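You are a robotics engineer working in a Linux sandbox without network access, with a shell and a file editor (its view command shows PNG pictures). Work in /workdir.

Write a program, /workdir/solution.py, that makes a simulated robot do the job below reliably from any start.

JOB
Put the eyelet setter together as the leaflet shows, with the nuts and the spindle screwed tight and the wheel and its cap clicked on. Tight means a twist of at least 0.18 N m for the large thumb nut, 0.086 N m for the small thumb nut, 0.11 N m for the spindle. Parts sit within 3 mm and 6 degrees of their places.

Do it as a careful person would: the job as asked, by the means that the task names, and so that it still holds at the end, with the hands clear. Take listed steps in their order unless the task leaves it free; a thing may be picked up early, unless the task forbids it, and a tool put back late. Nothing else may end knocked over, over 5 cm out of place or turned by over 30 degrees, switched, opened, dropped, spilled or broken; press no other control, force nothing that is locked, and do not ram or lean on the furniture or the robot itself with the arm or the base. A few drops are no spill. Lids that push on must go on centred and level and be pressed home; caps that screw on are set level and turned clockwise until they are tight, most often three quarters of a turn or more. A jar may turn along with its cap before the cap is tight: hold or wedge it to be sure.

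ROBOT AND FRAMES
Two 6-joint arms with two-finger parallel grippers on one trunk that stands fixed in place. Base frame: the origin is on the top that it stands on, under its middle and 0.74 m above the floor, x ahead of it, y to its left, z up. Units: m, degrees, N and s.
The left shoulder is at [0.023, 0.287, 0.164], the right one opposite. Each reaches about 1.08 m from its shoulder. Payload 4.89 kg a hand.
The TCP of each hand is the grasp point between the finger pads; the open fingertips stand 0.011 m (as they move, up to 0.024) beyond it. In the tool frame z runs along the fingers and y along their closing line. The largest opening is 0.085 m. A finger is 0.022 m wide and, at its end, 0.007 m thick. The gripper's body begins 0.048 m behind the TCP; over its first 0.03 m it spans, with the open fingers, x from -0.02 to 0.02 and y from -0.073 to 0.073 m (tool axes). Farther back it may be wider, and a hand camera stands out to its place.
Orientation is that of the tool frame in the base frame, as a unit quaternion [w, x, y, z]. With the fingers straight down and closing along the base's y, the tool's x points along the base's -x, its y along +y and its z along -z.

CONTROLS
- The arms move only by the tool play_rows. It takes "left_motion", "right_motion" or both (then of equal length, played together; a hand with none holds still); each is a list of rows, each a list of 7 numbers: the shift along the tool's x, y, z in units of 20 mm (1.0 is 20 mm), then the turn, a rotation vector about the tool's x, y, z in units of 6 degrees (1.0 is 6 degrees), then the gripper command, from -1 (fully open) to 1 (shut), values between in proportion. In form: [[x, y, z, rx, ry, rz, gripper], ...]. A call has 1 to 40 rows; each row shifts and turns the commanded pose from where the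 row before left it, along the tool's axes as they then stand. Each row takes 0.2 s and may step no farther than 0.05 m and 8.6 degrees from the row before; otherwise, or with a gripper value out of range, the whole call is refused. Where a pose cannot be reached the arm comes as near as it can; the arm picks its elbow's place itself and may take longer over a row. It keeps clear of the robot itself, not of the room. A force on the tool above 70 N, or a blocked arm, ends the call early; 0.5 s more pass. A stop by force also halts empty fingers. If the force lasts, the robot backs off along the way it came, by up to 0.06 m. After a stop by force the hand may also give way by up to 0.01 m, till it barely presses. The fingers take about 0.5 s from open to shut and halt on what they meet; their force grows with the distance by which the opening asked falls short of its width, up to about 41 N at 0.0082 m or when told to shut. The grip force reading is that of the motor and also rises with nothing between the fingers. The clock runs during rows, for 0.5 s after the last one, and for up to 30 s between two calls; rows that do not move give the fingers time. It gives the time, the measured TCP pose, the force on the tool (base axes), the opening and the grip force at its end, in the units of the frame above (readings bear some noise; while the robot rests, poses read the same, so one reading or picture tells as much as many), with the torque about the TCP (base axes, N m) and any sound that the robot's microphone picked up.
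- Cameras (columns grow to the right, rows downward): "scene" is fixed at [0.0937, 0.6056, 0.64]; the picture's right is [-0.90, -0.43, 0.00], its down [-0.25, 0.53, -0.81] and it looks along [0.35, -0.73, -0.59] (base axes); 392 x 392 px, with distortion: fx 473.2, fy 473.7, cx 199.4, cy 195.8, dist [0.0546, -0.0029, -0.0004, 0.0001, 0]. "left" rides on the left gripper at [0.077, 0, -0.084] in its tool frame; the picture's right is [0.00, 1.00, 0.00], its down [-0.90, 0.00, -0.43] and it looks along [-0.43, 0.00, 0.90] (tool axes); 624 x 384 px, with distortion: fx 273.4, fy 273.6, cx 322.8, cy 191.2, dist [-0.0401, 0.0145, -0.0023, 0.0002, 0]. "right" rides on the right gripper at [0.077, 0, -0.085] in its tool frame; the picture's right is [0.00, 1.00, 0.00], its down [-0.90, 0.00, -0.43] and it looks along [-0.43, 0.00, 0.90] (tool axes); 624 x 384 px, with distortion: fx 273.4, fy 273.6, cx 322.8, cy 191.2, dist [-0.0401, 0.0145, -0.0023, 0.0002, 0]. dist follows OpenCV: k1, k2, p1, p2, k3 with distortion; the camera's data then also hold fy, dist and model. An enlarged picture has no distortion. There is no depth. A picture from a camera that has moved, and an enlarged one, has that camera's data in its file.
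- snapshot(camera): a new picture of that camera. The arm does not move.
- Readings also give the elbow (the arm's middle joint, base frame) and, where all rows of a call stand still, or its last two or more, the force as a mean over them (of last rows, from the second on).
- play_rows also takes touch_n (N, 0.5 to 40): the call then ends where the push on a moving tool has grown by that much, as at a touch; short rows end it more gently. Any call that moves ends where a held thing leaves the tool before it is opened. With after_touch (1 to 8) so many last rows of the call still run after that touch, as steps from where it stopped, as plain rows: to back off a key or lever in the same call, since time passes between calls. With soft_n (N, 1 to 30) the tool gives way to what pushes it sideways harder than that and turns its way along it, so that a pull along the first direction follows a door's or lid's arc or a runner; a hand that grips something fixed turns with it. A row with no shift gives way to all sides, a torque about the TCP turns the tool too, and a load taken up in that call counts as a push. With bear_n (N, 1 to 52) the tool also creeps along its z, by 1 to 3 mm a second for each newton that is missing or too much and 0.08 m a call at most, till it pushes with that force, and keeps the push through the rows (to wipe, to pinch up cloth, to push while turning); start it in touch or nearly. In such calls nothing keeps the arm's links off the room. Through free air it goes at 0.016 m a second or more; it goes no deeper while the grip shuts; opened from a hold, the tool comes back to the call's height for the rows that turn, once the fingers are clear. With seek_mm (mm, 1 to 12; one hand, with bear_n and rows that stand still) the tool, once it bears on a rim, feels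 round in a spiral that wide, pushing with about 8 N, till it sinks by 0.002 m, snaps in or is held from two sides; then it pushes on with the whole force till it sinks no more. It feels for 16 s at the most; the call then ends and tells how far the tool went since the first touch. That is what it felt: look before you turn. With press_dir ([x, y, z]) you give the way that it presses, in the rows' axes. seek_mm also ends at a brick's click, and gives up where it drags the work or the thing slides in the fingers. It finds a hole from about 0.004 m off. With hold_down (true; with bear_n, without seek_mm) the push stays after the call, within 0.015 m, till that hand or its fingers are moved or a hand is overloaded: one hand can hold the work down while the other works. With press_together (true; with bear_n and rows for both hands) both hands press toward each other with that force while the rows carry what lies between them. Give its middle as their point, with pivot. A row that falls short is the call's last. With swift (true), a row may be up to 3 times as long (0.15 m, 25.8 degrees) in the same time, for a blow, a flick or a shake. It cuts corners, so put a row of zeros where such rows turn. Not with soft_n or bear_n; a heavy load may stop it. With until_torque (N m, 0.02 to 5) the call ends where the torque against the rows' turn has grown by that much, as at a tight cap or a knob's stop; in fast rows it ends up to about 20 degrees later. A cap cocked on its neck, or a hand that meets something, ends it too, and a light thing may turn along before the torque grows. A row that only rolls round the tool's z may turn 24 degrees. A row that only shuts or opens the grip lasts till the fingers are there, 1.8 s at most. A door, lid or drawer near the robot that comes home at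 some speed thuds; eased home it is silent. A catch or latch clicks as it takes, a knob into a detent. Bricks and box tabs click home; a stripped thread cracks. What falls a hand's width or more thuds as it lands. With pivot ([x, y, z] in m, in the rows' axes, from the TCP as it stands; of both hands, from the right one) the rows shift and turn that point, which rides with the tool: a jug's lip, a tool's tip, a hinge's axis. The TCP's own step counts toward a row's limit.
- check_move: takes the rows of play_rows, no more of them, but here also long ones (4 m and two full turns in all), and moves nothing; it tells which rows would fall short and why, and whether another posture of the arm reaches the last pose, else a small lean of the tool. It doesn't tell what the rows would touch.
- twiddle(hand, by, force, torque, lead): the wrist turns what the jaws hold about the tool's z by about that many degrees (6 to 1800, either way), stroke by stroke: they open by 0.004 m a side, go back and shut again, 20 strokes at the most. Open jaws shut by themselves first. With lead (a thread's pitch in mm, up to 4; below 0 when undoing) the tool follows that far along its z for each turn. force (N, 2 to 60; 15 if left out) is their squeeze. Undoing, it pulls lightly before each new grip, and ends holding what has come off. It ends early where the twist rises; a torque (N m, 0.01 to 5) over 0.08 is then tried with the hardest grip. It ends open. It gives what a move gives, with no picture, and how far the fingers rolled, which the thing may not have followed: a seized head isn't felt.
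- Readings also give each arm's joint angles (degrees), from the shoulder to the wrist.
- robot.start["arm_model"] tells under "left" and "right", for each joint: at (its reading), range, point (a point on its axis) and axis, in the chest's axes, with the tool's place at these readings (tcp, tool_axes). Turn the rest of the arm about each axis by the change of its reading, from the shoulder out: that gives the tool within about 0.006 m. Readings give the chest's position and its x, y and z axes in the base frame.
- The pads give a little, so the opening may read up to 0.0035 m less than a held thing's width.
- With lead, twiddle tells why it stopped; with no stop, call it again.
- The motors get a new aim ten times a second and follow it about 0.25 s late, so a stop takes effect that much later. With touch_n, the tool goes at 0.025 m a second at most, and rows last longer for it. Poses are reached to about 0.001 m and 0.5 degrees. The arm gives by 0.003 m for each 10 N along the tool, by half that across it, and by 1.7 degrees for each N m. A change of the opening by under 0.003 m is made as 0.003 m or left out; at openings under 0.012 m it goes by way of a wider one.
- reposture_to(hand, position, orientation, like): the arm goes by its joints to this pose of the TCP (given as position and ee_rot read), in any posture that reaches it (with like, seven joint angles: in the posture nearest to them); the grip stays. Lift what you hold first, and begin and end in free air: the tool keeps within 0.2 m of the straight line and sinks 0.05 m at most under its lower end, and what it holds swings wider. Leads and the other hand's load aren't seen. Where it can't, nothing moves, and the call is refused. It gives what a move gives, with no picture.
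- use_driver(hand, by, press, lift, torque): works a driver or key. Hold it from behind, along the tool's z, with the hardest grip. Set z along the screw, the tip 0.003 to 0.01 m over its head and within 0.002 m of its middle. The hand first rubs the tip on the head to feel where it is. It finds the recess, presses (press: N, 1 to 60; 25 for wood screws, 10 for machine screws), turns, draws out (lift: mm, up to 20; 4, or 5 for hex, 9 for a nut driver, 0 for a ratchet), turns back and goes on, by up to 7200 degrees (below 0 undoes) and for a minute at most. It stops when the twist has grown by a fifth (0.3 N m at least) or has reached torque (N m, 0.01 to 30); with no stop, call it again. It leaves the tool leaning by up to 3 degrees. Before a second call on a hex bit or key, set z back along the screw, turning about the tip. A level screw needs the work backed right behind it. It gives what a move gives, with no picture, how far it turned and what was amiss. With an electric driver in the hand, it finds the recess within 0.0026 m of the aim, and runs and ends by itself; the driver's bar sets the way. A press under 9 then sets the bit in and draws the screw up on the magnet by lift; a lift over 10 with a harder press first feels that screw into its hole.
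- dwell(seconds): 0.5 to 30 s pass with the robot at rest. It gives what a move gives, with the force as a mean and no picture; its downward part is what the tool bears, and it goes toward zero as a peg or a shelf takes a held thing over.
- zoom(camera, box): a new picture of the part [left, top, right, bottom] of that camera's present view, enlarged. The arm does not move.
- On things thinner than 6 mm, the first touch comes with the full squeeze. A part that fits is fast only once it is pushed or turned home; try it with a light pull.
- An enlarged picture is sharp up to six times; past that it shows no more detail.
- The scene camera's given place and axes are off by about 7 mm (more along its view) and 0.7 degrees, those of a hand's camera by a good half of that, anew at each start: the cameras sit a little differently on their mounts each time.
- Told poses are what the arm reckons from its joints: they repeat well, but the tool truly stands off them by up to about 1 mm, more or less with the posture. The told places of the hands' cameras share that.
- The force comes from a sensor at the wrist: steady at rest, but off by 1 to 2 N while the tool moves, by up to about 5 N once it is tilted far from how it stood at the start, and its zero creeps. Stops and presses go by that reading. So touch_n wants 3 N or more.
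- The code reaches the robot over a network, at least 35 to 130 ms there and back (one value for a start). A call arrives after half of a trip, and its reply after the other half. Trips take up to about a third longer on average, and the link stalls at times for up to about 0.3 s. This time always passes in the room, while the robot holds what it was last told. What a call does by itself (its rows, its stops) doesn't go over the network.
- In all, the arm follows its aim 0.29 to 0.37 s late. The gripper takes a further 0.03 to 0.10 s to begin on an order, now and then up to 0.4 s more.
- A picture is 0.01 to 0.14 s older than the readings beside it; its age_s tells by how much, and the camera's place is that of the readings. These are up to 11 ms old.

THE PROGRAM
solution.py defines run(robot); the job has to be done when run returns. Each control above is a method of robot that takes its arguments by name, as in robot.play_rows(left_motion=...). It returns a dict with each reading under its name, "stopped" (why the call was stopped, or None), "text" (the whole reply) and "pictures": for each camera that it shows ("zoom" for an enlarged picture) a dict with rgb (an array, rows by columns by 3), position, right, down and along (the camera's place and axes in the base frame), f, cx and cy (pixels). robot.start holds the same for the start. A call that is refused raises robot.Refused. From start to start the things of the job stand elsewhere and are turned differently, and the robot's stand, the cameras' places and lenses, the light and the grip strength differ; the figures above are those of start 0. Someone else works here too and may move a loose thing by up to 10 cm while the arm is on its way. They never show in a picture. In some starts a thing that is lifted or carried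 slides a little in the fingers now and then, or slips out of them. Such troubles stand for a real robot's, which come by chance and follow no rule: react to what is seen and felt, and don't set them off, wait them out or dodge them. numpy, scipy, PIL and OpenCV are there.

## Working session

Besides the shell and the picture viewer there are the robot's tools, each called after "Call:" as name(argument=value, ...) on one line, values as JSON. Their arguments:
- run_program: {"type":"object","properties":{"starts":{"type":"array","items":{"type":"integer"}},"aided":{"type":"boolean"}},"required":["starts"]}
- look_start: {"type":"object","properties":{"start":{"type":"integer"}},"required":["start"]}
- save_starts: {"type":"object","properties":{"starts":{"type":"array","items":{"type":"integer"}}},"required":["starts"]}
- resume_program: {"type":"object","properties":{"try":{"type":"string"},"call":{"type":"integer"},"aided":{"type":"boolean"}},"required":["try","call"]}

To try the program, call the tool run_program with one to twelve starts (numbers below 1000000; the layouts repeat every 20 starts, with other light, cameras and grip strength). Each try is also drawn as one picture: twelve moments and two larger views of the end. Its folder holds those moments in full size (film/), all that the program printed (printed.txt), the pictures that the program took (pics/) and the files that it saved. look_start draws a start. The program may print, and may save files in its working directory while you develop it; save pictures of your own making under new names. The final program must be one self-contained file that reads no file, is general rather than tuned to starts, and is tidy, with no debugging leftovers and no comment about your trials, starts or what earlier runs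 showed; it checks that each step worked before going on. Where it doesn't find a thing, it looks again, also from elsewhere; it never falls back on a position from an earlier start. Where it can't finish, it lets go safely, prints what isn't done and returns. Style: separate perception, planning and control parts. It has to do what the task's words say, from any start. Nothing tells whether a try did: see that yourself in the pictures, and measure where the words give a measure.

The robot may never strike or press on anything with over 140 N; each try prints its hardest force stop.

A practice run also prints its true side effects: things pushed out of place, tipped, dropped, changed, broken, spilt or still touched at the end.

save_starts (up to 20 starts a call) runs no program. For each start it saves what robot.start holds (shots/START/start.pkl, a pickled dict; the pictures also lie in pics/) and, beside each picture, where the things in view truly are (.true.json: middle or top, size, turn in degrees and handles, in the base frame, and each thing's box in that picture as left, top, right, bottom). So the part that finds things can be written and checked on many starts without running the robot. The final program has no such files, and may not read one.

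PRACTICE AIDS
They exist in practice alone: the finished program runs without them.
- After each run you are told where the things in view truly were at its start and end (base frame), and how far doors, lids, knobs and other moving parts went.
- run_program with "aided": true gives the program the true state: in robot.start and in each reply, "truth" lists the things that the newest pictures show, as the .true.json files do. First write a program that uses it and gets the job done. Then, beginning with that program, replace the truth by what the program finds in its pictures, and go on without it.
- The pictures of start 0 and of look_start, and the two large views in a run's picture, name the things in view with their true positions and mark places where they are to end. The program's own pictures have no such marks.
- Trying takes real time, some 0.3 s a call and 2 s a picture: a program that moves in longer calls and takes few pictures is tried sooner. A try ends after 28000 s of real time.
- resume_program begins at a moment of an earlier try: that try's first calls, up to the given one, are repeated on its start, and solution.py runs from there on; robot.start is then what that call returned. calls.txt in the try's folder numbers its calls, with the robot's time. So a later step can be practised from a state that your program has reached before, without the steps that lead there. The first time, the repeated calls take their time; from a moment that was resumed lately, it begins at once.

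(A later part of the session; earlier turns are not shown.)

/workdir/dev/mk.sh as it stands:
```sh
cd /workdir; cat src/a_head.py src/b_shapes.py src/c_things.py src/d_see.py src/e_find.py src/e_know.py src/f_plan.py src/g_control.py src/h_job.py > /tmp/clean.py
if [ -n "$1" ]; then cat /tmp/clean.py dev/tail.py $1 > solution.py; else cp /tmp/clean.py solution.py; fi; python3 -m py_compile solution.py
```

View /workdir/runs/053_start105/film.png

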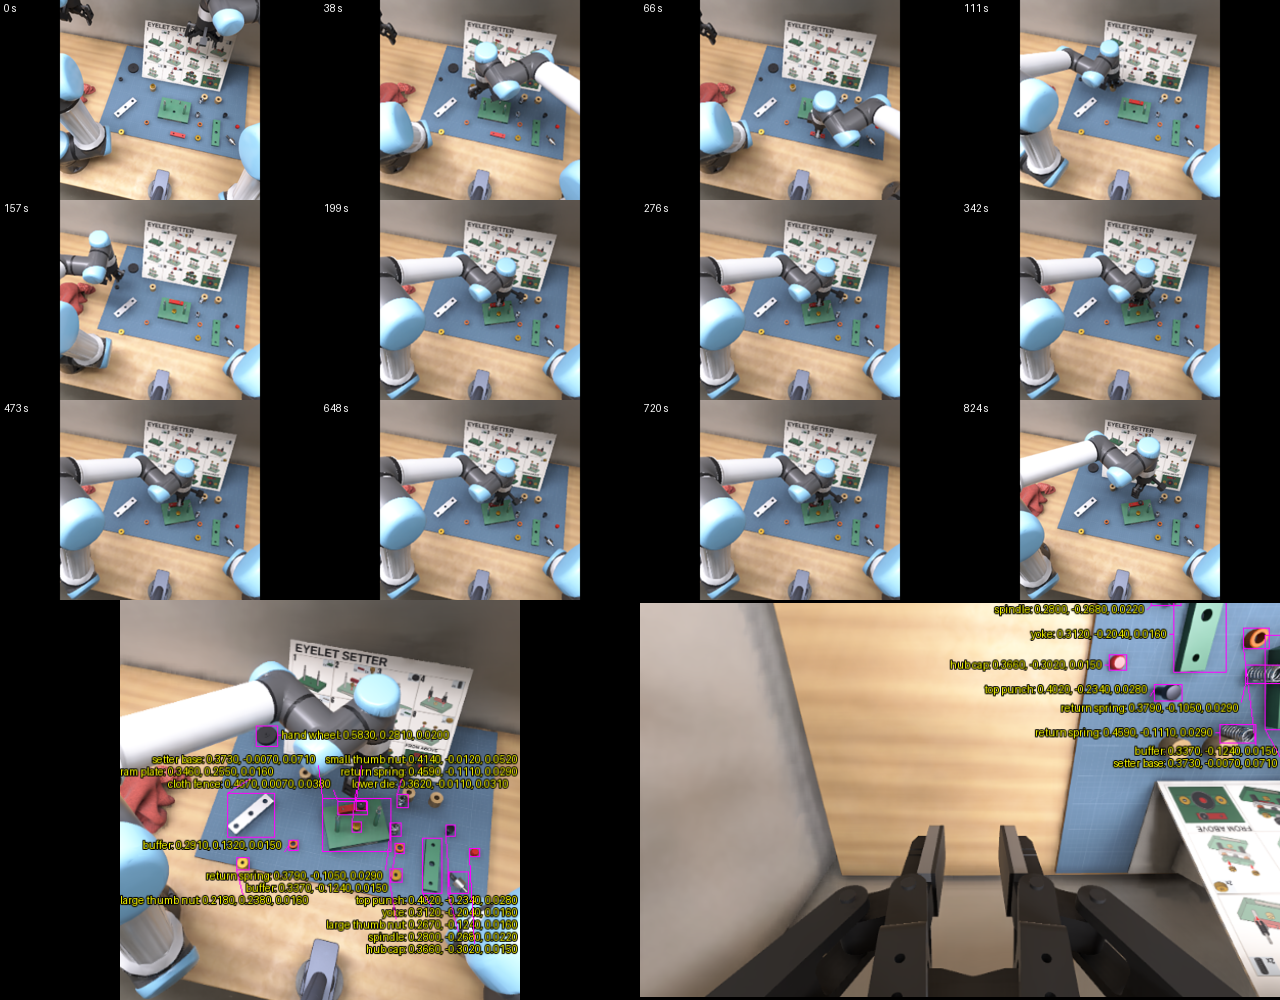

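```bash
cd /workdir && sh dev/mk.sh && md5sum solution.py dev/solution_052.py && wc -l src/* solution.py
```

```text
6231515a02ed4b0b135bed969a73fbe4  solution.py
6231515a02ed4b0b135bed969a73fbe4  dev/solution_052.py
   109 src/a_head.py
   141 src/b_shapes.py
   187 src/c_things.py
   189 src/d_see.py
   215 src/e_find.py
   274 src/e_know.py
   389 src/f_plan.py
   197 src/g_control.py
   536 src/h_job.py
  2237 solution.py
  4474 total
```

```bash
cd /workdir && cat src/h_job*
```

```text
# ======================================================================================
# The job
# ======================================================================================

SEARCH_RADII = np.array([1.0, 1.7, 2.5]) * MM


class Setback(Exception):
    """Something went wrong that another attempt may mend."""


def descent(height, free, enough, stride):
    """The heights of the rows of a descent from this one: close together where a touch is to be expected."""
    heights = []
    while height > -1.5 * MM or not heights:
        height -= min(stride, MM) if height > free - 4 * MM or height < enough + 4 * MM else stride
        heights.append(height)
    return heights


class Worker:
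    """Works with one hand at a time while the other waits at the side."""

    def __init__(self, robot):
        self.troubles = Setback, robot.Refused
        self.hands = [Hand(robot, side) for side in ("left", "right")]
        self.hand = None
        self.bench = None
        self.load = None
        self.missed = False         # whether the last grasp went wrong
        self.left_at = None         # where the present step's part last left the fingers
        self.fast = False           # whether that part has been screwed tight or clicked on
        self.bearings = cycle((0, 35, -35))         # so that each look is from other places than the last
        self.sideways = cycle((0.05, 0.22, 0.15))

    def persist(self, action, *arguments, attempts=12):
        """Does something, and begins it anew after each setback."""
        for attempt in range(1, attempts + 1):
            try:
                return action(*arguments)
            except self.troubles as trouble:
                if attempt == attempts:
                    raise
                print(f"Another attempt, since {trouble}.")
                with suppress(*self.troubles):
                    self.back_off(keep_load=attempt % 2)

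    def back_off(self, keep_load):
        hand = self.hand
        hand.lose_aim()
        if not self.load:
            hand.jaws(min(max(hand.gap + 0.008, hand.opening, 0.03), WIDEST_GAP))
        self.move(Pose([*hand.aim.p[:2], min(hand.aim.p[2] + 0.05, 0.36)], hand.aim.R), step=0.015)
        if self.load and not keep_load:
            self.put_aside()

    # ---- getting about

    def room(self, *but):
        return Room(self.bench, self.hand.arm, but)

    def go(self, goal):
        hand = self.hand
        ways = self.room().routes(hand.aim, goal, hand.gap, self.load) if self.bench else [[goal]]
        way = next((way for way in ways if hand.can_reach(*way)), None)
        if not way:
            raise Setback("the arm has no way to where it should go")
        self.move(*way)

    def move(self, *goals, step=0.04):
        arrived = self.hand.travel(*goals, step=step)
        self.check_load()
        if not arrived:
            if self.load:
                self.look_at_load()
            raise Setback("the hand didn't get where it should")

    def check_load(self):
        if self.load and (self.hand.gap < self.load.width - 6 * MM or self.hand.grip < 0.8):
            name, self.left_at, self.load = self.load.kind.name, self.hand.pose.at(self.load.middle), None
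            raise Setback(f"the {name} slipped from the fingers")

    def use(self, hand):
        """Makes this the working hand, and takes the other out of its way."""
        if hand is not self.hand:
            self.hand = next(other for other in self.hands if other is not hand)
            self.park()
            self.hand = hand

    def park(self):
        self.go(Pose([0.45, 0.5 * self.hand.arm.outward, 0.34], DOWN))

    # ---- looking

    def set_up(self):
        """Finds the base, learns on it how the cameras sit, and looks for the parts."""
        self.use(self.hands[0])
        self.bench = Bench(self.find_base(), [hand.arm.foot for hand in self.hands])
        views = []
        for hand in self.hands:
            self.use(hand)
            self.calibrate()
            views += self.survey()
        self.bench.fit_furniture(views)
        self.bench.search(views)

    def find_base(self):
        hand = self.hand
        for y in (0.0, 0.2, -0.2):
            self.go(eye_pose(hand.told_mount, [0.28, y, 0.46], [0.36, y, 0]))
            for place in find_base(hand.photo(hand.camera.at(Z * 0.4), 2.0))[:3]:
                view = hand.photo(place.p, 0.35)
                fits = [Thing(BASE, place.turned(turn(Z, yaw))) for yaw in (0, 180)]
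                for found in fits:
                    found.pose = fit([view], [found], leeway(30, 8, 0.3, 10), 12 * MM)[0]
                    found.score = match(view, found) or 0.0
                best = max(fits, key=lambda found: found.score)
                if best.score > 0.3:
                    return Pose([*best.pose.p[:2], MAT_TOP], turn(Z, best.pose.yaw))
        raise Setback("the base isn't to be seen")

    def calibrate(self):
        hand, base = self.hand, self.bench.base
        facing = hand.arm.facing(Pose(base.pose.p + 0.2 * Z, DOWN))
        views, hand.fix.pose = [], Pose()
        for yaw, place in CALIBRATION_POSES:
            self.go(Pose(base.pose.p + turn(Z, facing + yaw) @ place, pointing(facing + yaw)))
            views.append(hand.photo(base.pose.p + 0.04 * Z, 0.3))
        for reach in (24 * MM, 12 * MM, 6 * MM, 2 * MM):
            base.pose = fit(views, [base], leeway(50, 0.01, 0.01, 5), reach, fix=hand.fix)[0]
        base.score = min(edge_match(view, base) or 0.0 for view in views)
        if base.score < 0.35:
            raise Setback("the pictures of the base don't agree")

    def survey(self, sideways=0.15):
        """Pictures of the whole bench from the working hand's side."""
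        hand, middle = self.hand, self.bench.mat.pose.at([-0.09, 0, MAT_TOP])
        views = []
        for x in (0.14, -0.04, -0.22):
            eye = np.r_[middle[:2] + [0.4 * x - 0.09, hand.arm.outward * sideways], 0.46]
            poses = [eye_pose(hand.told_mount, eye + ahead * X, middle + x * X) for ahead in (0, 0.06, 0.12)]
            pose = next(filter(hand.can_reach, poses), None)
            if pose:
                self.go(pose)
                views += [hand.photo(middle + [x, y, 0], 0.42) for y in (0.19, -0.19)]
        return views

    def look_everywhere(self):
        views, sideways = [], next(self.sideways)
        for hand in sorted(self.hands, key=lambda hand: hand is not self.hand):
            self.use(hand)
            views += self.survey(sideways)
        self.bench.loose = []
        self.bench.search(views)

    def views_around(self, point, lowest):
        """Takes the hand to three sides of a point in turn, and gives its height above the point at each."""
        hand, start, aside = self.hand, self.hand.arm.angles(self.hand.aim)[1], next(self.bearings)
        for yaw, higher in ((0, 0), (120 + aside, 0.03), (-120 + aside, 0.1)):
            poses = viewpoints(self.room(), point, start + yaw, lowest + higher, hand.gap)
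            pose = next(filter(hand.can_reach, islice(poses, 5)), None)
            if pose:
                self.go(pose)
                yield pose.p[2] - point[2]

    def look_around(self, point, kind):
        """Searches the surroundings of a point; gives the part of that kind that turns up there, or None."""
        bench, before = self.bench, list(self.bench.loose)
        views = [self.hand.photo(point, 0.11 + height) for height in self.views_around(point, 0.09)]
        bench.search(views, (0.5, 0.48, 0.48))
        for found in bench.loose:
            if found.kind is kind and found not in before:
                others = [thing for thing in bench.things if thing is not found]
                found.pose = look_from_around(views, found, bench.floor(found.middle), others)
                return found
        return None

    def locate(self, kind):
        """A loose part of that kind."""
        for again in (False, True, True):
            if again:
                self.look_everywhere()
            things = [thing for thing in self.bench.loose if thing.kind is kind]
            if things:
                return min(things, key=lambda thing: norm(thing.middle - self.hand.aim.p))
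        raise Setback(f"no {kind.name} is to be seen")

    def inspect(self, thing, axes):
        """Looks at a loose part from close above; gives it as it really lies, or None if it isn't there."""
        bench = self.bench
        self.go(Pose(thing.middle - axes[:, 2] * (0.085 + thing.kind.shape.middle[2]), axes))
        bench.loose.remove(thing)
        found = look_closely(self.hand.photo(thing.middle, 0.2), thing, bench.things)
        if self.missed or found.score < 0.52 or abs(wrap(found.pose.tilt, 90)) > 3:
            self.missed = False
            return self.look_around(thing.middle, thing.kind)
        bench.loose.append(found)
        return found

    def photo_of(self, load):
        hold = load.kind.holds[0]
        width = max(0.07, 2.6 * load.kind.shape.radius, 2.3 * (hold.high - hold.low))
        return self.hand.photo(self.hand.pose.at(load.middle), width)

    def look_at_load(self):
        """Measures the load anew; True if it has slid in the fingers."""
        load, before = self.load, Thing(self.load.kind, self.load.pose)
        load.follow(self.photo_of(load), [*self.bench.setter, *self.bench.holders])
        self.check_load()
        ends = load.kind.shape.vertices
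        return np.linalg.norm(load.pose.at(ends) - before.pose.at(ends), axis=1).max() > 1.2 * MM

    def look_at_setter(self, point, others):
        """Measures the setter anew, most exactly around a point, with these other things before it."""
        view = self.hand.photo((point + self.bench.base.middle) / 2, 0.26)
        if not self.bench.locate_setter(view, point, others):
            raise Setback("the setter isn't where it was")
        return view

    def examine(self, step):
        """The step's part, if it is at or straight above its place; else None."""
        bench, views, found = self.bench, [], None
        seated = Thing(step.kind, bench.seat(step))
        for _ in self.views_around(seated.middle, max(bench.top, seated.top) + 0.055 - seated.middle[2]):
            views.append(self.look_at_setter(seated.middle, [seated]))
            found = bench.look_above_seat(views, step, [0.0])
            if found.score > 0.5:
                return found
        if views:
            found = bench.look_above_seat(views, step, [0.0, *np.arange(3 * MM, step.way + 2 * MM, 2 * MM)])
        return found if found and found.score > 0.33 else None

    def track_down(self, step):
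        """Looks where the step's part has got to since it left the fingers; gives it if it is at or above its place."""
        below = np.r_[self.left_at[:2], self.bench.floor(self.left_at)]
        found = self.examine(step) if norm((below - self.bench.seat(step).p)[:2]) < 0.03 else None
        if found and found.score > 0.45:
            return found
        elsewhere = step.kind not in self.bench.missing() or self.look_around(below, step.kind)
        return None if elsewhere else found

    # ---- picking up

    def fetch(self, kind):
        """Ends with a part of that kind upright in the working hand."""
        for attempt in range(8):
            thing = self.locate(kind)
            seen = self.inspect(thing, self.choose_hand(thing, attempt))
            if not seen or norm(seen.middle - thing.middle) > 0.012:
                continue
            room, ahead = self.room(seen), self.hand.aim.R[:, 0]
            grasps = straight_grasps(room, seen)[:6]
            for grasp in sorted(grasps, key=lambda grasp: angle_between(seen.pose.R @ grasp.tool.R[:, 0], ahead) > 10):
                if self.reaches(seen.pose @ grasp.tool):
                    return self.pick(seen, grasp)
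            if not self.rearrange(seen, room):
                self.make_room(seen)
        raise Setback(f"the {kind.name} can't be taken")

    def reaches(self, *tools):
        """Whether the hand can get to these poses in turn, each from above."""
        corners = [Pose([*tool.p[:2], height], tool.R) for tool in tools for height in (0.2, tool.p[2], 0.2)]
        return self.hand.can_reach(*corners[:-1])

    def choose_hand(self, thing, attempt):
        """Goes on with a hand that can get at the thing; gives the axes with which it should look at it."""
        hands = sorted(self.hands, key=lambda hand: -hand.arm.outward * thing.middle[1] - 0.04 * (hand is self.hand))
        for hand in hands[::-1] if attempt % 4 == 3 else hands:
            self.use(hand)
            for tool in approaches(self.room(thing), thing):
                if self.reaches(tool):
                    return tool.R
        self.bench.loose.remove(thing)
        raise Setback(f"the {thing.kind.name} lies out of reach")

    def reach_down(self, tool, kind):
        """Brings the fingers down beside a part of that kind, the last stretch by feel."""
        hand = self.hand
        self.go(tool.shifted(Z * 0.03))
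        if hand.feel_down(tool, np.arange(27, -1, -3) * MM, 6.0) and hand.pose.p[2] > tool.p[2] + 2 * MM:
            raise Setback(f"something is in the way at the {kind.name}")

    def take_hold(self, thing, grasp):
        hand, kind = self.hand, thing.kind
        tool, room = thing.pose @ grasp.tool, self.room(thing)
        roomy = (grasp.opening(play) for play in (0.02, 0.014) if room.clearance(tool, grasp.opening(play)) > 5 * MM)
        hand.jaws(next(roomy, grasp.opening()))
        self.missed = True
        self.reach_down(tool, kind)
        hand.jaws(grasp.width - 2.5 * MM if kind.soft else 0.0)
        held = Thing(kind, grasp.tool.inverse())
        held.pose.p[[0, 2]] = hand.pose.local(thing.pose.p)[[0, 2]]
        view = self.photo_of(held)
        seen = look_in_jaws(view, kind, held.pose)
        felt, off = -4.5 * MM < hand.gap - grasp.width < 2 * MM, seen.middle - held.middle
        if not felt or seen.score < 0.3 or norm(off) > (3.5 if seen.score > 0.6 else 2.0) * MM:
            raise Setback(f"the {kind.name} wasn't where the jaws closed")
        beyond_doubt = off - np.clip(off, -1.5 * MM, 1.5 * MM)
        self.load, self.missed = Load(kind, held.pose.shifted(beyond_doubt), grasp.width, view), False

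    def pick(self, thing, grasp):
        self.take_hold(thing, grasp)
        self.bench.loose.remove(thing)
        self.move(self.hand.aim.shifted(Z * (0.02 + thing.kind.shank)), step=0.015)

    def rearrange(self, thing, room):
        """Sets a part upright, or else moves it to where it can be taken better; False if there is no way to."""
        for grasp, goals, holder in chain(rightings(room, thing), shiftings(room, thing)):
            tool = thing.pose @ grasp.tool
            if goals and self.reaches(tool):
                goal = next((goal for goal in goals[:6] if self.reaches(tool, goal @ grasp.tool)), None)
                if goal:
                    self.pick(thing, grasp)
                    self.set_down(goal, holder)
                    return True
        for tool, shift in islice(shoves(room, thing), 12):
            if self.reaches(tool, tool.shifted(shift)):
                self.shove(thing, tool, shift)
                return True
        return False

    def make_room(self, thing):
        """Moves one of the loose parts that hem a thing in."""
        for other in self.bench.neighbours(thing):
            seen = self.inspect(other, self.choose_hand(other, 0))
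            if seen and self.rearrange(seen, self.room(seen)):
                return

    def shove(self, thing, tool, shift):
        self.hand.jaws(0.0)
        self.reach_down(tool, thing.kind)
        self.hand.push(shift, 8.0)
        thing.pose = thing.pose.shifted((self.hand.pose.p - tool.p) * [1, 1, 0])
        self.move(self.hand.aim.shifted(Z * 0.04), step=0.015)

    # ---- putting down

    def tool_for(self, pose):
        """Where the tool has to be for its load to be at this pose."""
        return pose @ self.load.pose.inverse()

    def put_aside(self):
        """Puts the load where it can be taken again; failing that, on whatever is below it."""
        room, load = self.room(), self.load
        held = Thing(load.kind, self.hand.pose @ load.pose)
        for goals, holder in asides(room, held, Grasp(load.pose.inverse(), load.width), load.known):
            goal = next((goal for goal in goals[:6] if self.reaches(self.tool_for(goal))), None)
            if goal:
                return self.set_down(goal, holder)
        self.land(resting(load.kind, held.pose.R, held.middle, self.bench.floor(held.middle)))
        self.left_at, self.load = held.middle, None
        self.let_go()

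    def set_down(self, goal, holder):
        """Puts the load into a holder or on the mat."""
        kind = self.load.kind
        self.go(self.tool_for(goal).shifted(Z * (0.025 + kind.shank * bool(holder))))
        self.look_at_load()
        if holder:
            view = self.hand.photo(holder.middle, 0.14)
            held = Thing(kind, view.tool @ self.load.pose)
            holder.pose = fit([view], [holder], leeway(5, 0.05, 0.05, 0.1), 4 * MM, [held])[0]
            goal = Pose(self.bench.in_holder(kind, holder).p, goal.R)
            self.lower(goal, kind.shank, kind.shank / 2)
        else:
            self.land(goal)
        self.load = None
        self.bench.loose.append(Thing(kind, goal))
        self.let_go()

    def land(self, goal):
        """Lowers the load toward a goal until it touches something."""
        height = self.height_above(goal)
        self.hand.feel_down(self.tool_for(goal), descent(height, height, 0.0, 3 * MM), 5.0)
        self.check_load()

    def height_above(self, seat):
        self.check_load()
        return self.hand.pose.at(self.load.pose.p)[2] - seat.p[2]

    def lower(self, seat, free, enough):
        """Lowers the load by feel toward a seat, to within enough; it can first touch when it is free above it.

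        A bar goes slowly and lightly, since it turns in the fingers and jams if one of its ends is held up.
        """
        hand, load = self.hand, self.load
        touch, stride = (6.0, 3 * MM) if load.kind.round else (3.5, 0.8 * MM)
        bearing = 4.0
        if self.height_above(seat) > free + 3 * MM:
            self.move(self.tool_for(seat).shifted(Z * (free + 3 * MM)), step=0.015)
        for _ in range(12):
            tool = self.tool_for(seat)
            hand.feel_down(tool, descent(hand.aim.p[2] - tool.p[2], free, enough, stride), max(touch, bearing))
            if self.height_above(seat) < enough:
                return
            at_entry = self.height_above(seat) > free - 4 * MM
            if (at_entry or not load.kind.soft) and self.look_at_load():
                lift = 0.5 * MM + load.kind.shape.radius * np.sin(np.radians((hand.pose @ load.pose).tilt))
                level = self.tool_for(seat).shifted(Z * (self.height_above(seat) + lift))
                hand.play(hand.arm.path(hand.aim, [level], MM, spin=1.5))
            elif hand.feel_round(bearing, SEARCH_RADII if at_entry else SEARCH_RADII[:2]):
                seat = seat.shifted((hand.pose.p - tool.p) * [1, 1, 0])
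            elif at_entry or bearing > 12:
                break
            else:
                bearing += 5.0
        raise Setback(f"the {load.kind.name} doesn't go into its place")

    def let_go(self):
        hand = self.hand
        hand.jaws(min(hand.gap + 0.009, WIDEST_GAP))
        self.move(hand.aim.shifted(Z * 0.04), step=0.015)

    # ---- fitting

    def do(self, step):
        self.left_at, self.fast = None, not step.catch
        self.bench.fitted.append(self.persist(self.fit_part, step))

    def fit_part(self, step):
        """Goes on from wherever the step's part is until it is seen in its place and is fast; gives it."""
        bench = self.bench
        for _ in range(3):
            found = self.track_down(step) if self.left_at is not None and not self.load else None
            if found and self.fast and found.pose.p[2] - bench.seat(step).p[2] < 2 * MM:
                return found
            self.bring_home(step, self.take_up_again(step, found) if found else self.line_up(step))
        raise Setback(f"the {step.kind.name} doesn't stay in its place")

    def take_up_again(self, step, thing):
        """Takes hold of a part that is on its way into its place; gives the pose that it has to get to."""
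        grasps = straight_grasps(self.room(), thing)
        if not grasps:
            raise Setback(f"the hand has no room at the {step.kind.name}")
        self.take_hold(thing, grasps[0])
        return self.bench.seat(step)

    def line_up(self, step):
        """Brings the step's part over its place and measures both; gives the pose that the part has to get to."""
        if self.load and self.load.kind is not step.kind:
            self.put_aside()
        if not self.load:
            self.fetch(step.kind)
        bench, load = self.bench, self.load
        for _ in range(4):
            spin = fitting_spin(self.room(), step, Grasp(load.pose.inverse(), load.width))
            if spin is None:
                break
            seat = bench.seat(step).turned(turn(Z, spin))
            hover = Z * (bench.top + 0.022 - seat.p[2])
            tool = self.tool_for(seat).shifted(hover)
            self.go(tool.shifted(tool.R @ [-0.045, 0.06 * (step.kind.shape.radius > 0.05), 0]))
            self.look_at_setter(seat.p + Z * step.way, [Thing(step.kind, self.hand.pose @ load.pose)])
            seat = bench.seat(step).turned(turn(Z, spin))
            self.move(self.tool_for(seat).shifted(hover))
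            if not self.look_at_load() and load.known:
                return seat
        self.put_aside()
        raise Setback(f"the hand can't fit the {step.kind.name} as it holds it")

    def bring_home(self, step, seat):
        snaps = self.hand.snaps
        if step.catch:
            self.lower(seat, step.way, (step.way + step.last_stretch) / 2)
        else:
            self.lower(seat.shifted(Z * step.last_stretch), step.way - step.last_stretch, 1.5 * MM)
        height = self.height_above(seat)
        self.load, self.left_at = None, seat.p
        if step.pitch:
            self.screw(step, seat, height)
        elif step.catch:
            self.click(step, seat, snaps)
        self.fast = True
        self.let_go()

    def screw(self, step, seat, height):
        """Runs the part in the jaws down its thread from this height, stroke by stroke, and tightens it."""
        hand, kind = self.hand, step.kind
        opening, firm = kind.width + 0.007, kind.width - 4 * MM
        start, sweep = stroke_range(self.room(), seat @ straight_grasp(kind).tool, opening)
        if angle_between(hand.aim.axis, -Z) < 2 and abs(wrap(hand.aim.yaw - start.yaw)) < 4:
            hand.jaws(firm)
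        else:
            hand.regrip(start.shifted(Z * height), opening, firm)
        for _ in range(int(16 * 360 / max(sweep, 60))):
            before = hand.arm.roll(hand.aim)
            stalled = hand.twist(sweep, 0.1)
            height = max(height - step.pitch * MM * (before - hand.arm.roll(hand.aim)) / 360, 0.0)
            if stalled:
                hand.regrip(start.shifted(Z * height), opening, 0.0)
                if hand.wind_up(min(sweep, 50), step.twist + 0.15) > 1.2 * step.twist + 0.04:
                    return
            hand.regrip(start.shifted(Z * height), opening, firm)
            if hand.gap < kind.width - 3 * MM:
                break
        raise Setback(f"the {kind.name} doesn't get tight")

    def click(self, step, seat, snaps):
        """Presses the part in the jaws home, if need be with the fingertips on its top, till a new snap is heard."""
        hand = self.hand
        if hand.snaps == snaps:
            hand.press(24)
        if hand.snaps > snaps:
            return
        self.let_go()
        hand.jaws(0.0)
        top = Pose(seat.p + Z * (step.kind.shape.high[2] + tip_reach(0)), pointing(hand.arm.angles(hand.aim)[1]))
        self.move(top.shifted(Z * 8 * MM), step=0.015)
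        hand.feel_down(top, np.arange(7, -3, -1) * MM, 4.0)
        hand.press(52)
        if hand.snaps == snaps and hand.pose.p[2] > top.p[2] + 0.6 * MM:
            raise Setback(f"the {step.kind.name} doesn't click on")

    def withdraw(self):
        """Puts down what is still held, and takes the hand clear."""
        if self.load:
            self.put_aside()
        self.park()


def run(robot):
    worker, to_do = Worker(robot), list(STEPS)
    try:
        worker.persist(worker.set_up, attempts=3)
        while to_do:
            worker.do(to_do[0])
            to_do.pop(0)
        print("The eyelet setter is put together.")
    except Exception as trouble:        # whatever it was, the hand has to let go and get clear
        print(f"Stopped, since {trouble}. Not fitted: {', '.join(step.kind.name for step in to_do)}.")
        with suppress(*worker.troubles):
            worker.back_off(keep_load=False)
    with suppress(*worker.troubles):
        worker.persist(worker.withdraw, attempts=3)
```

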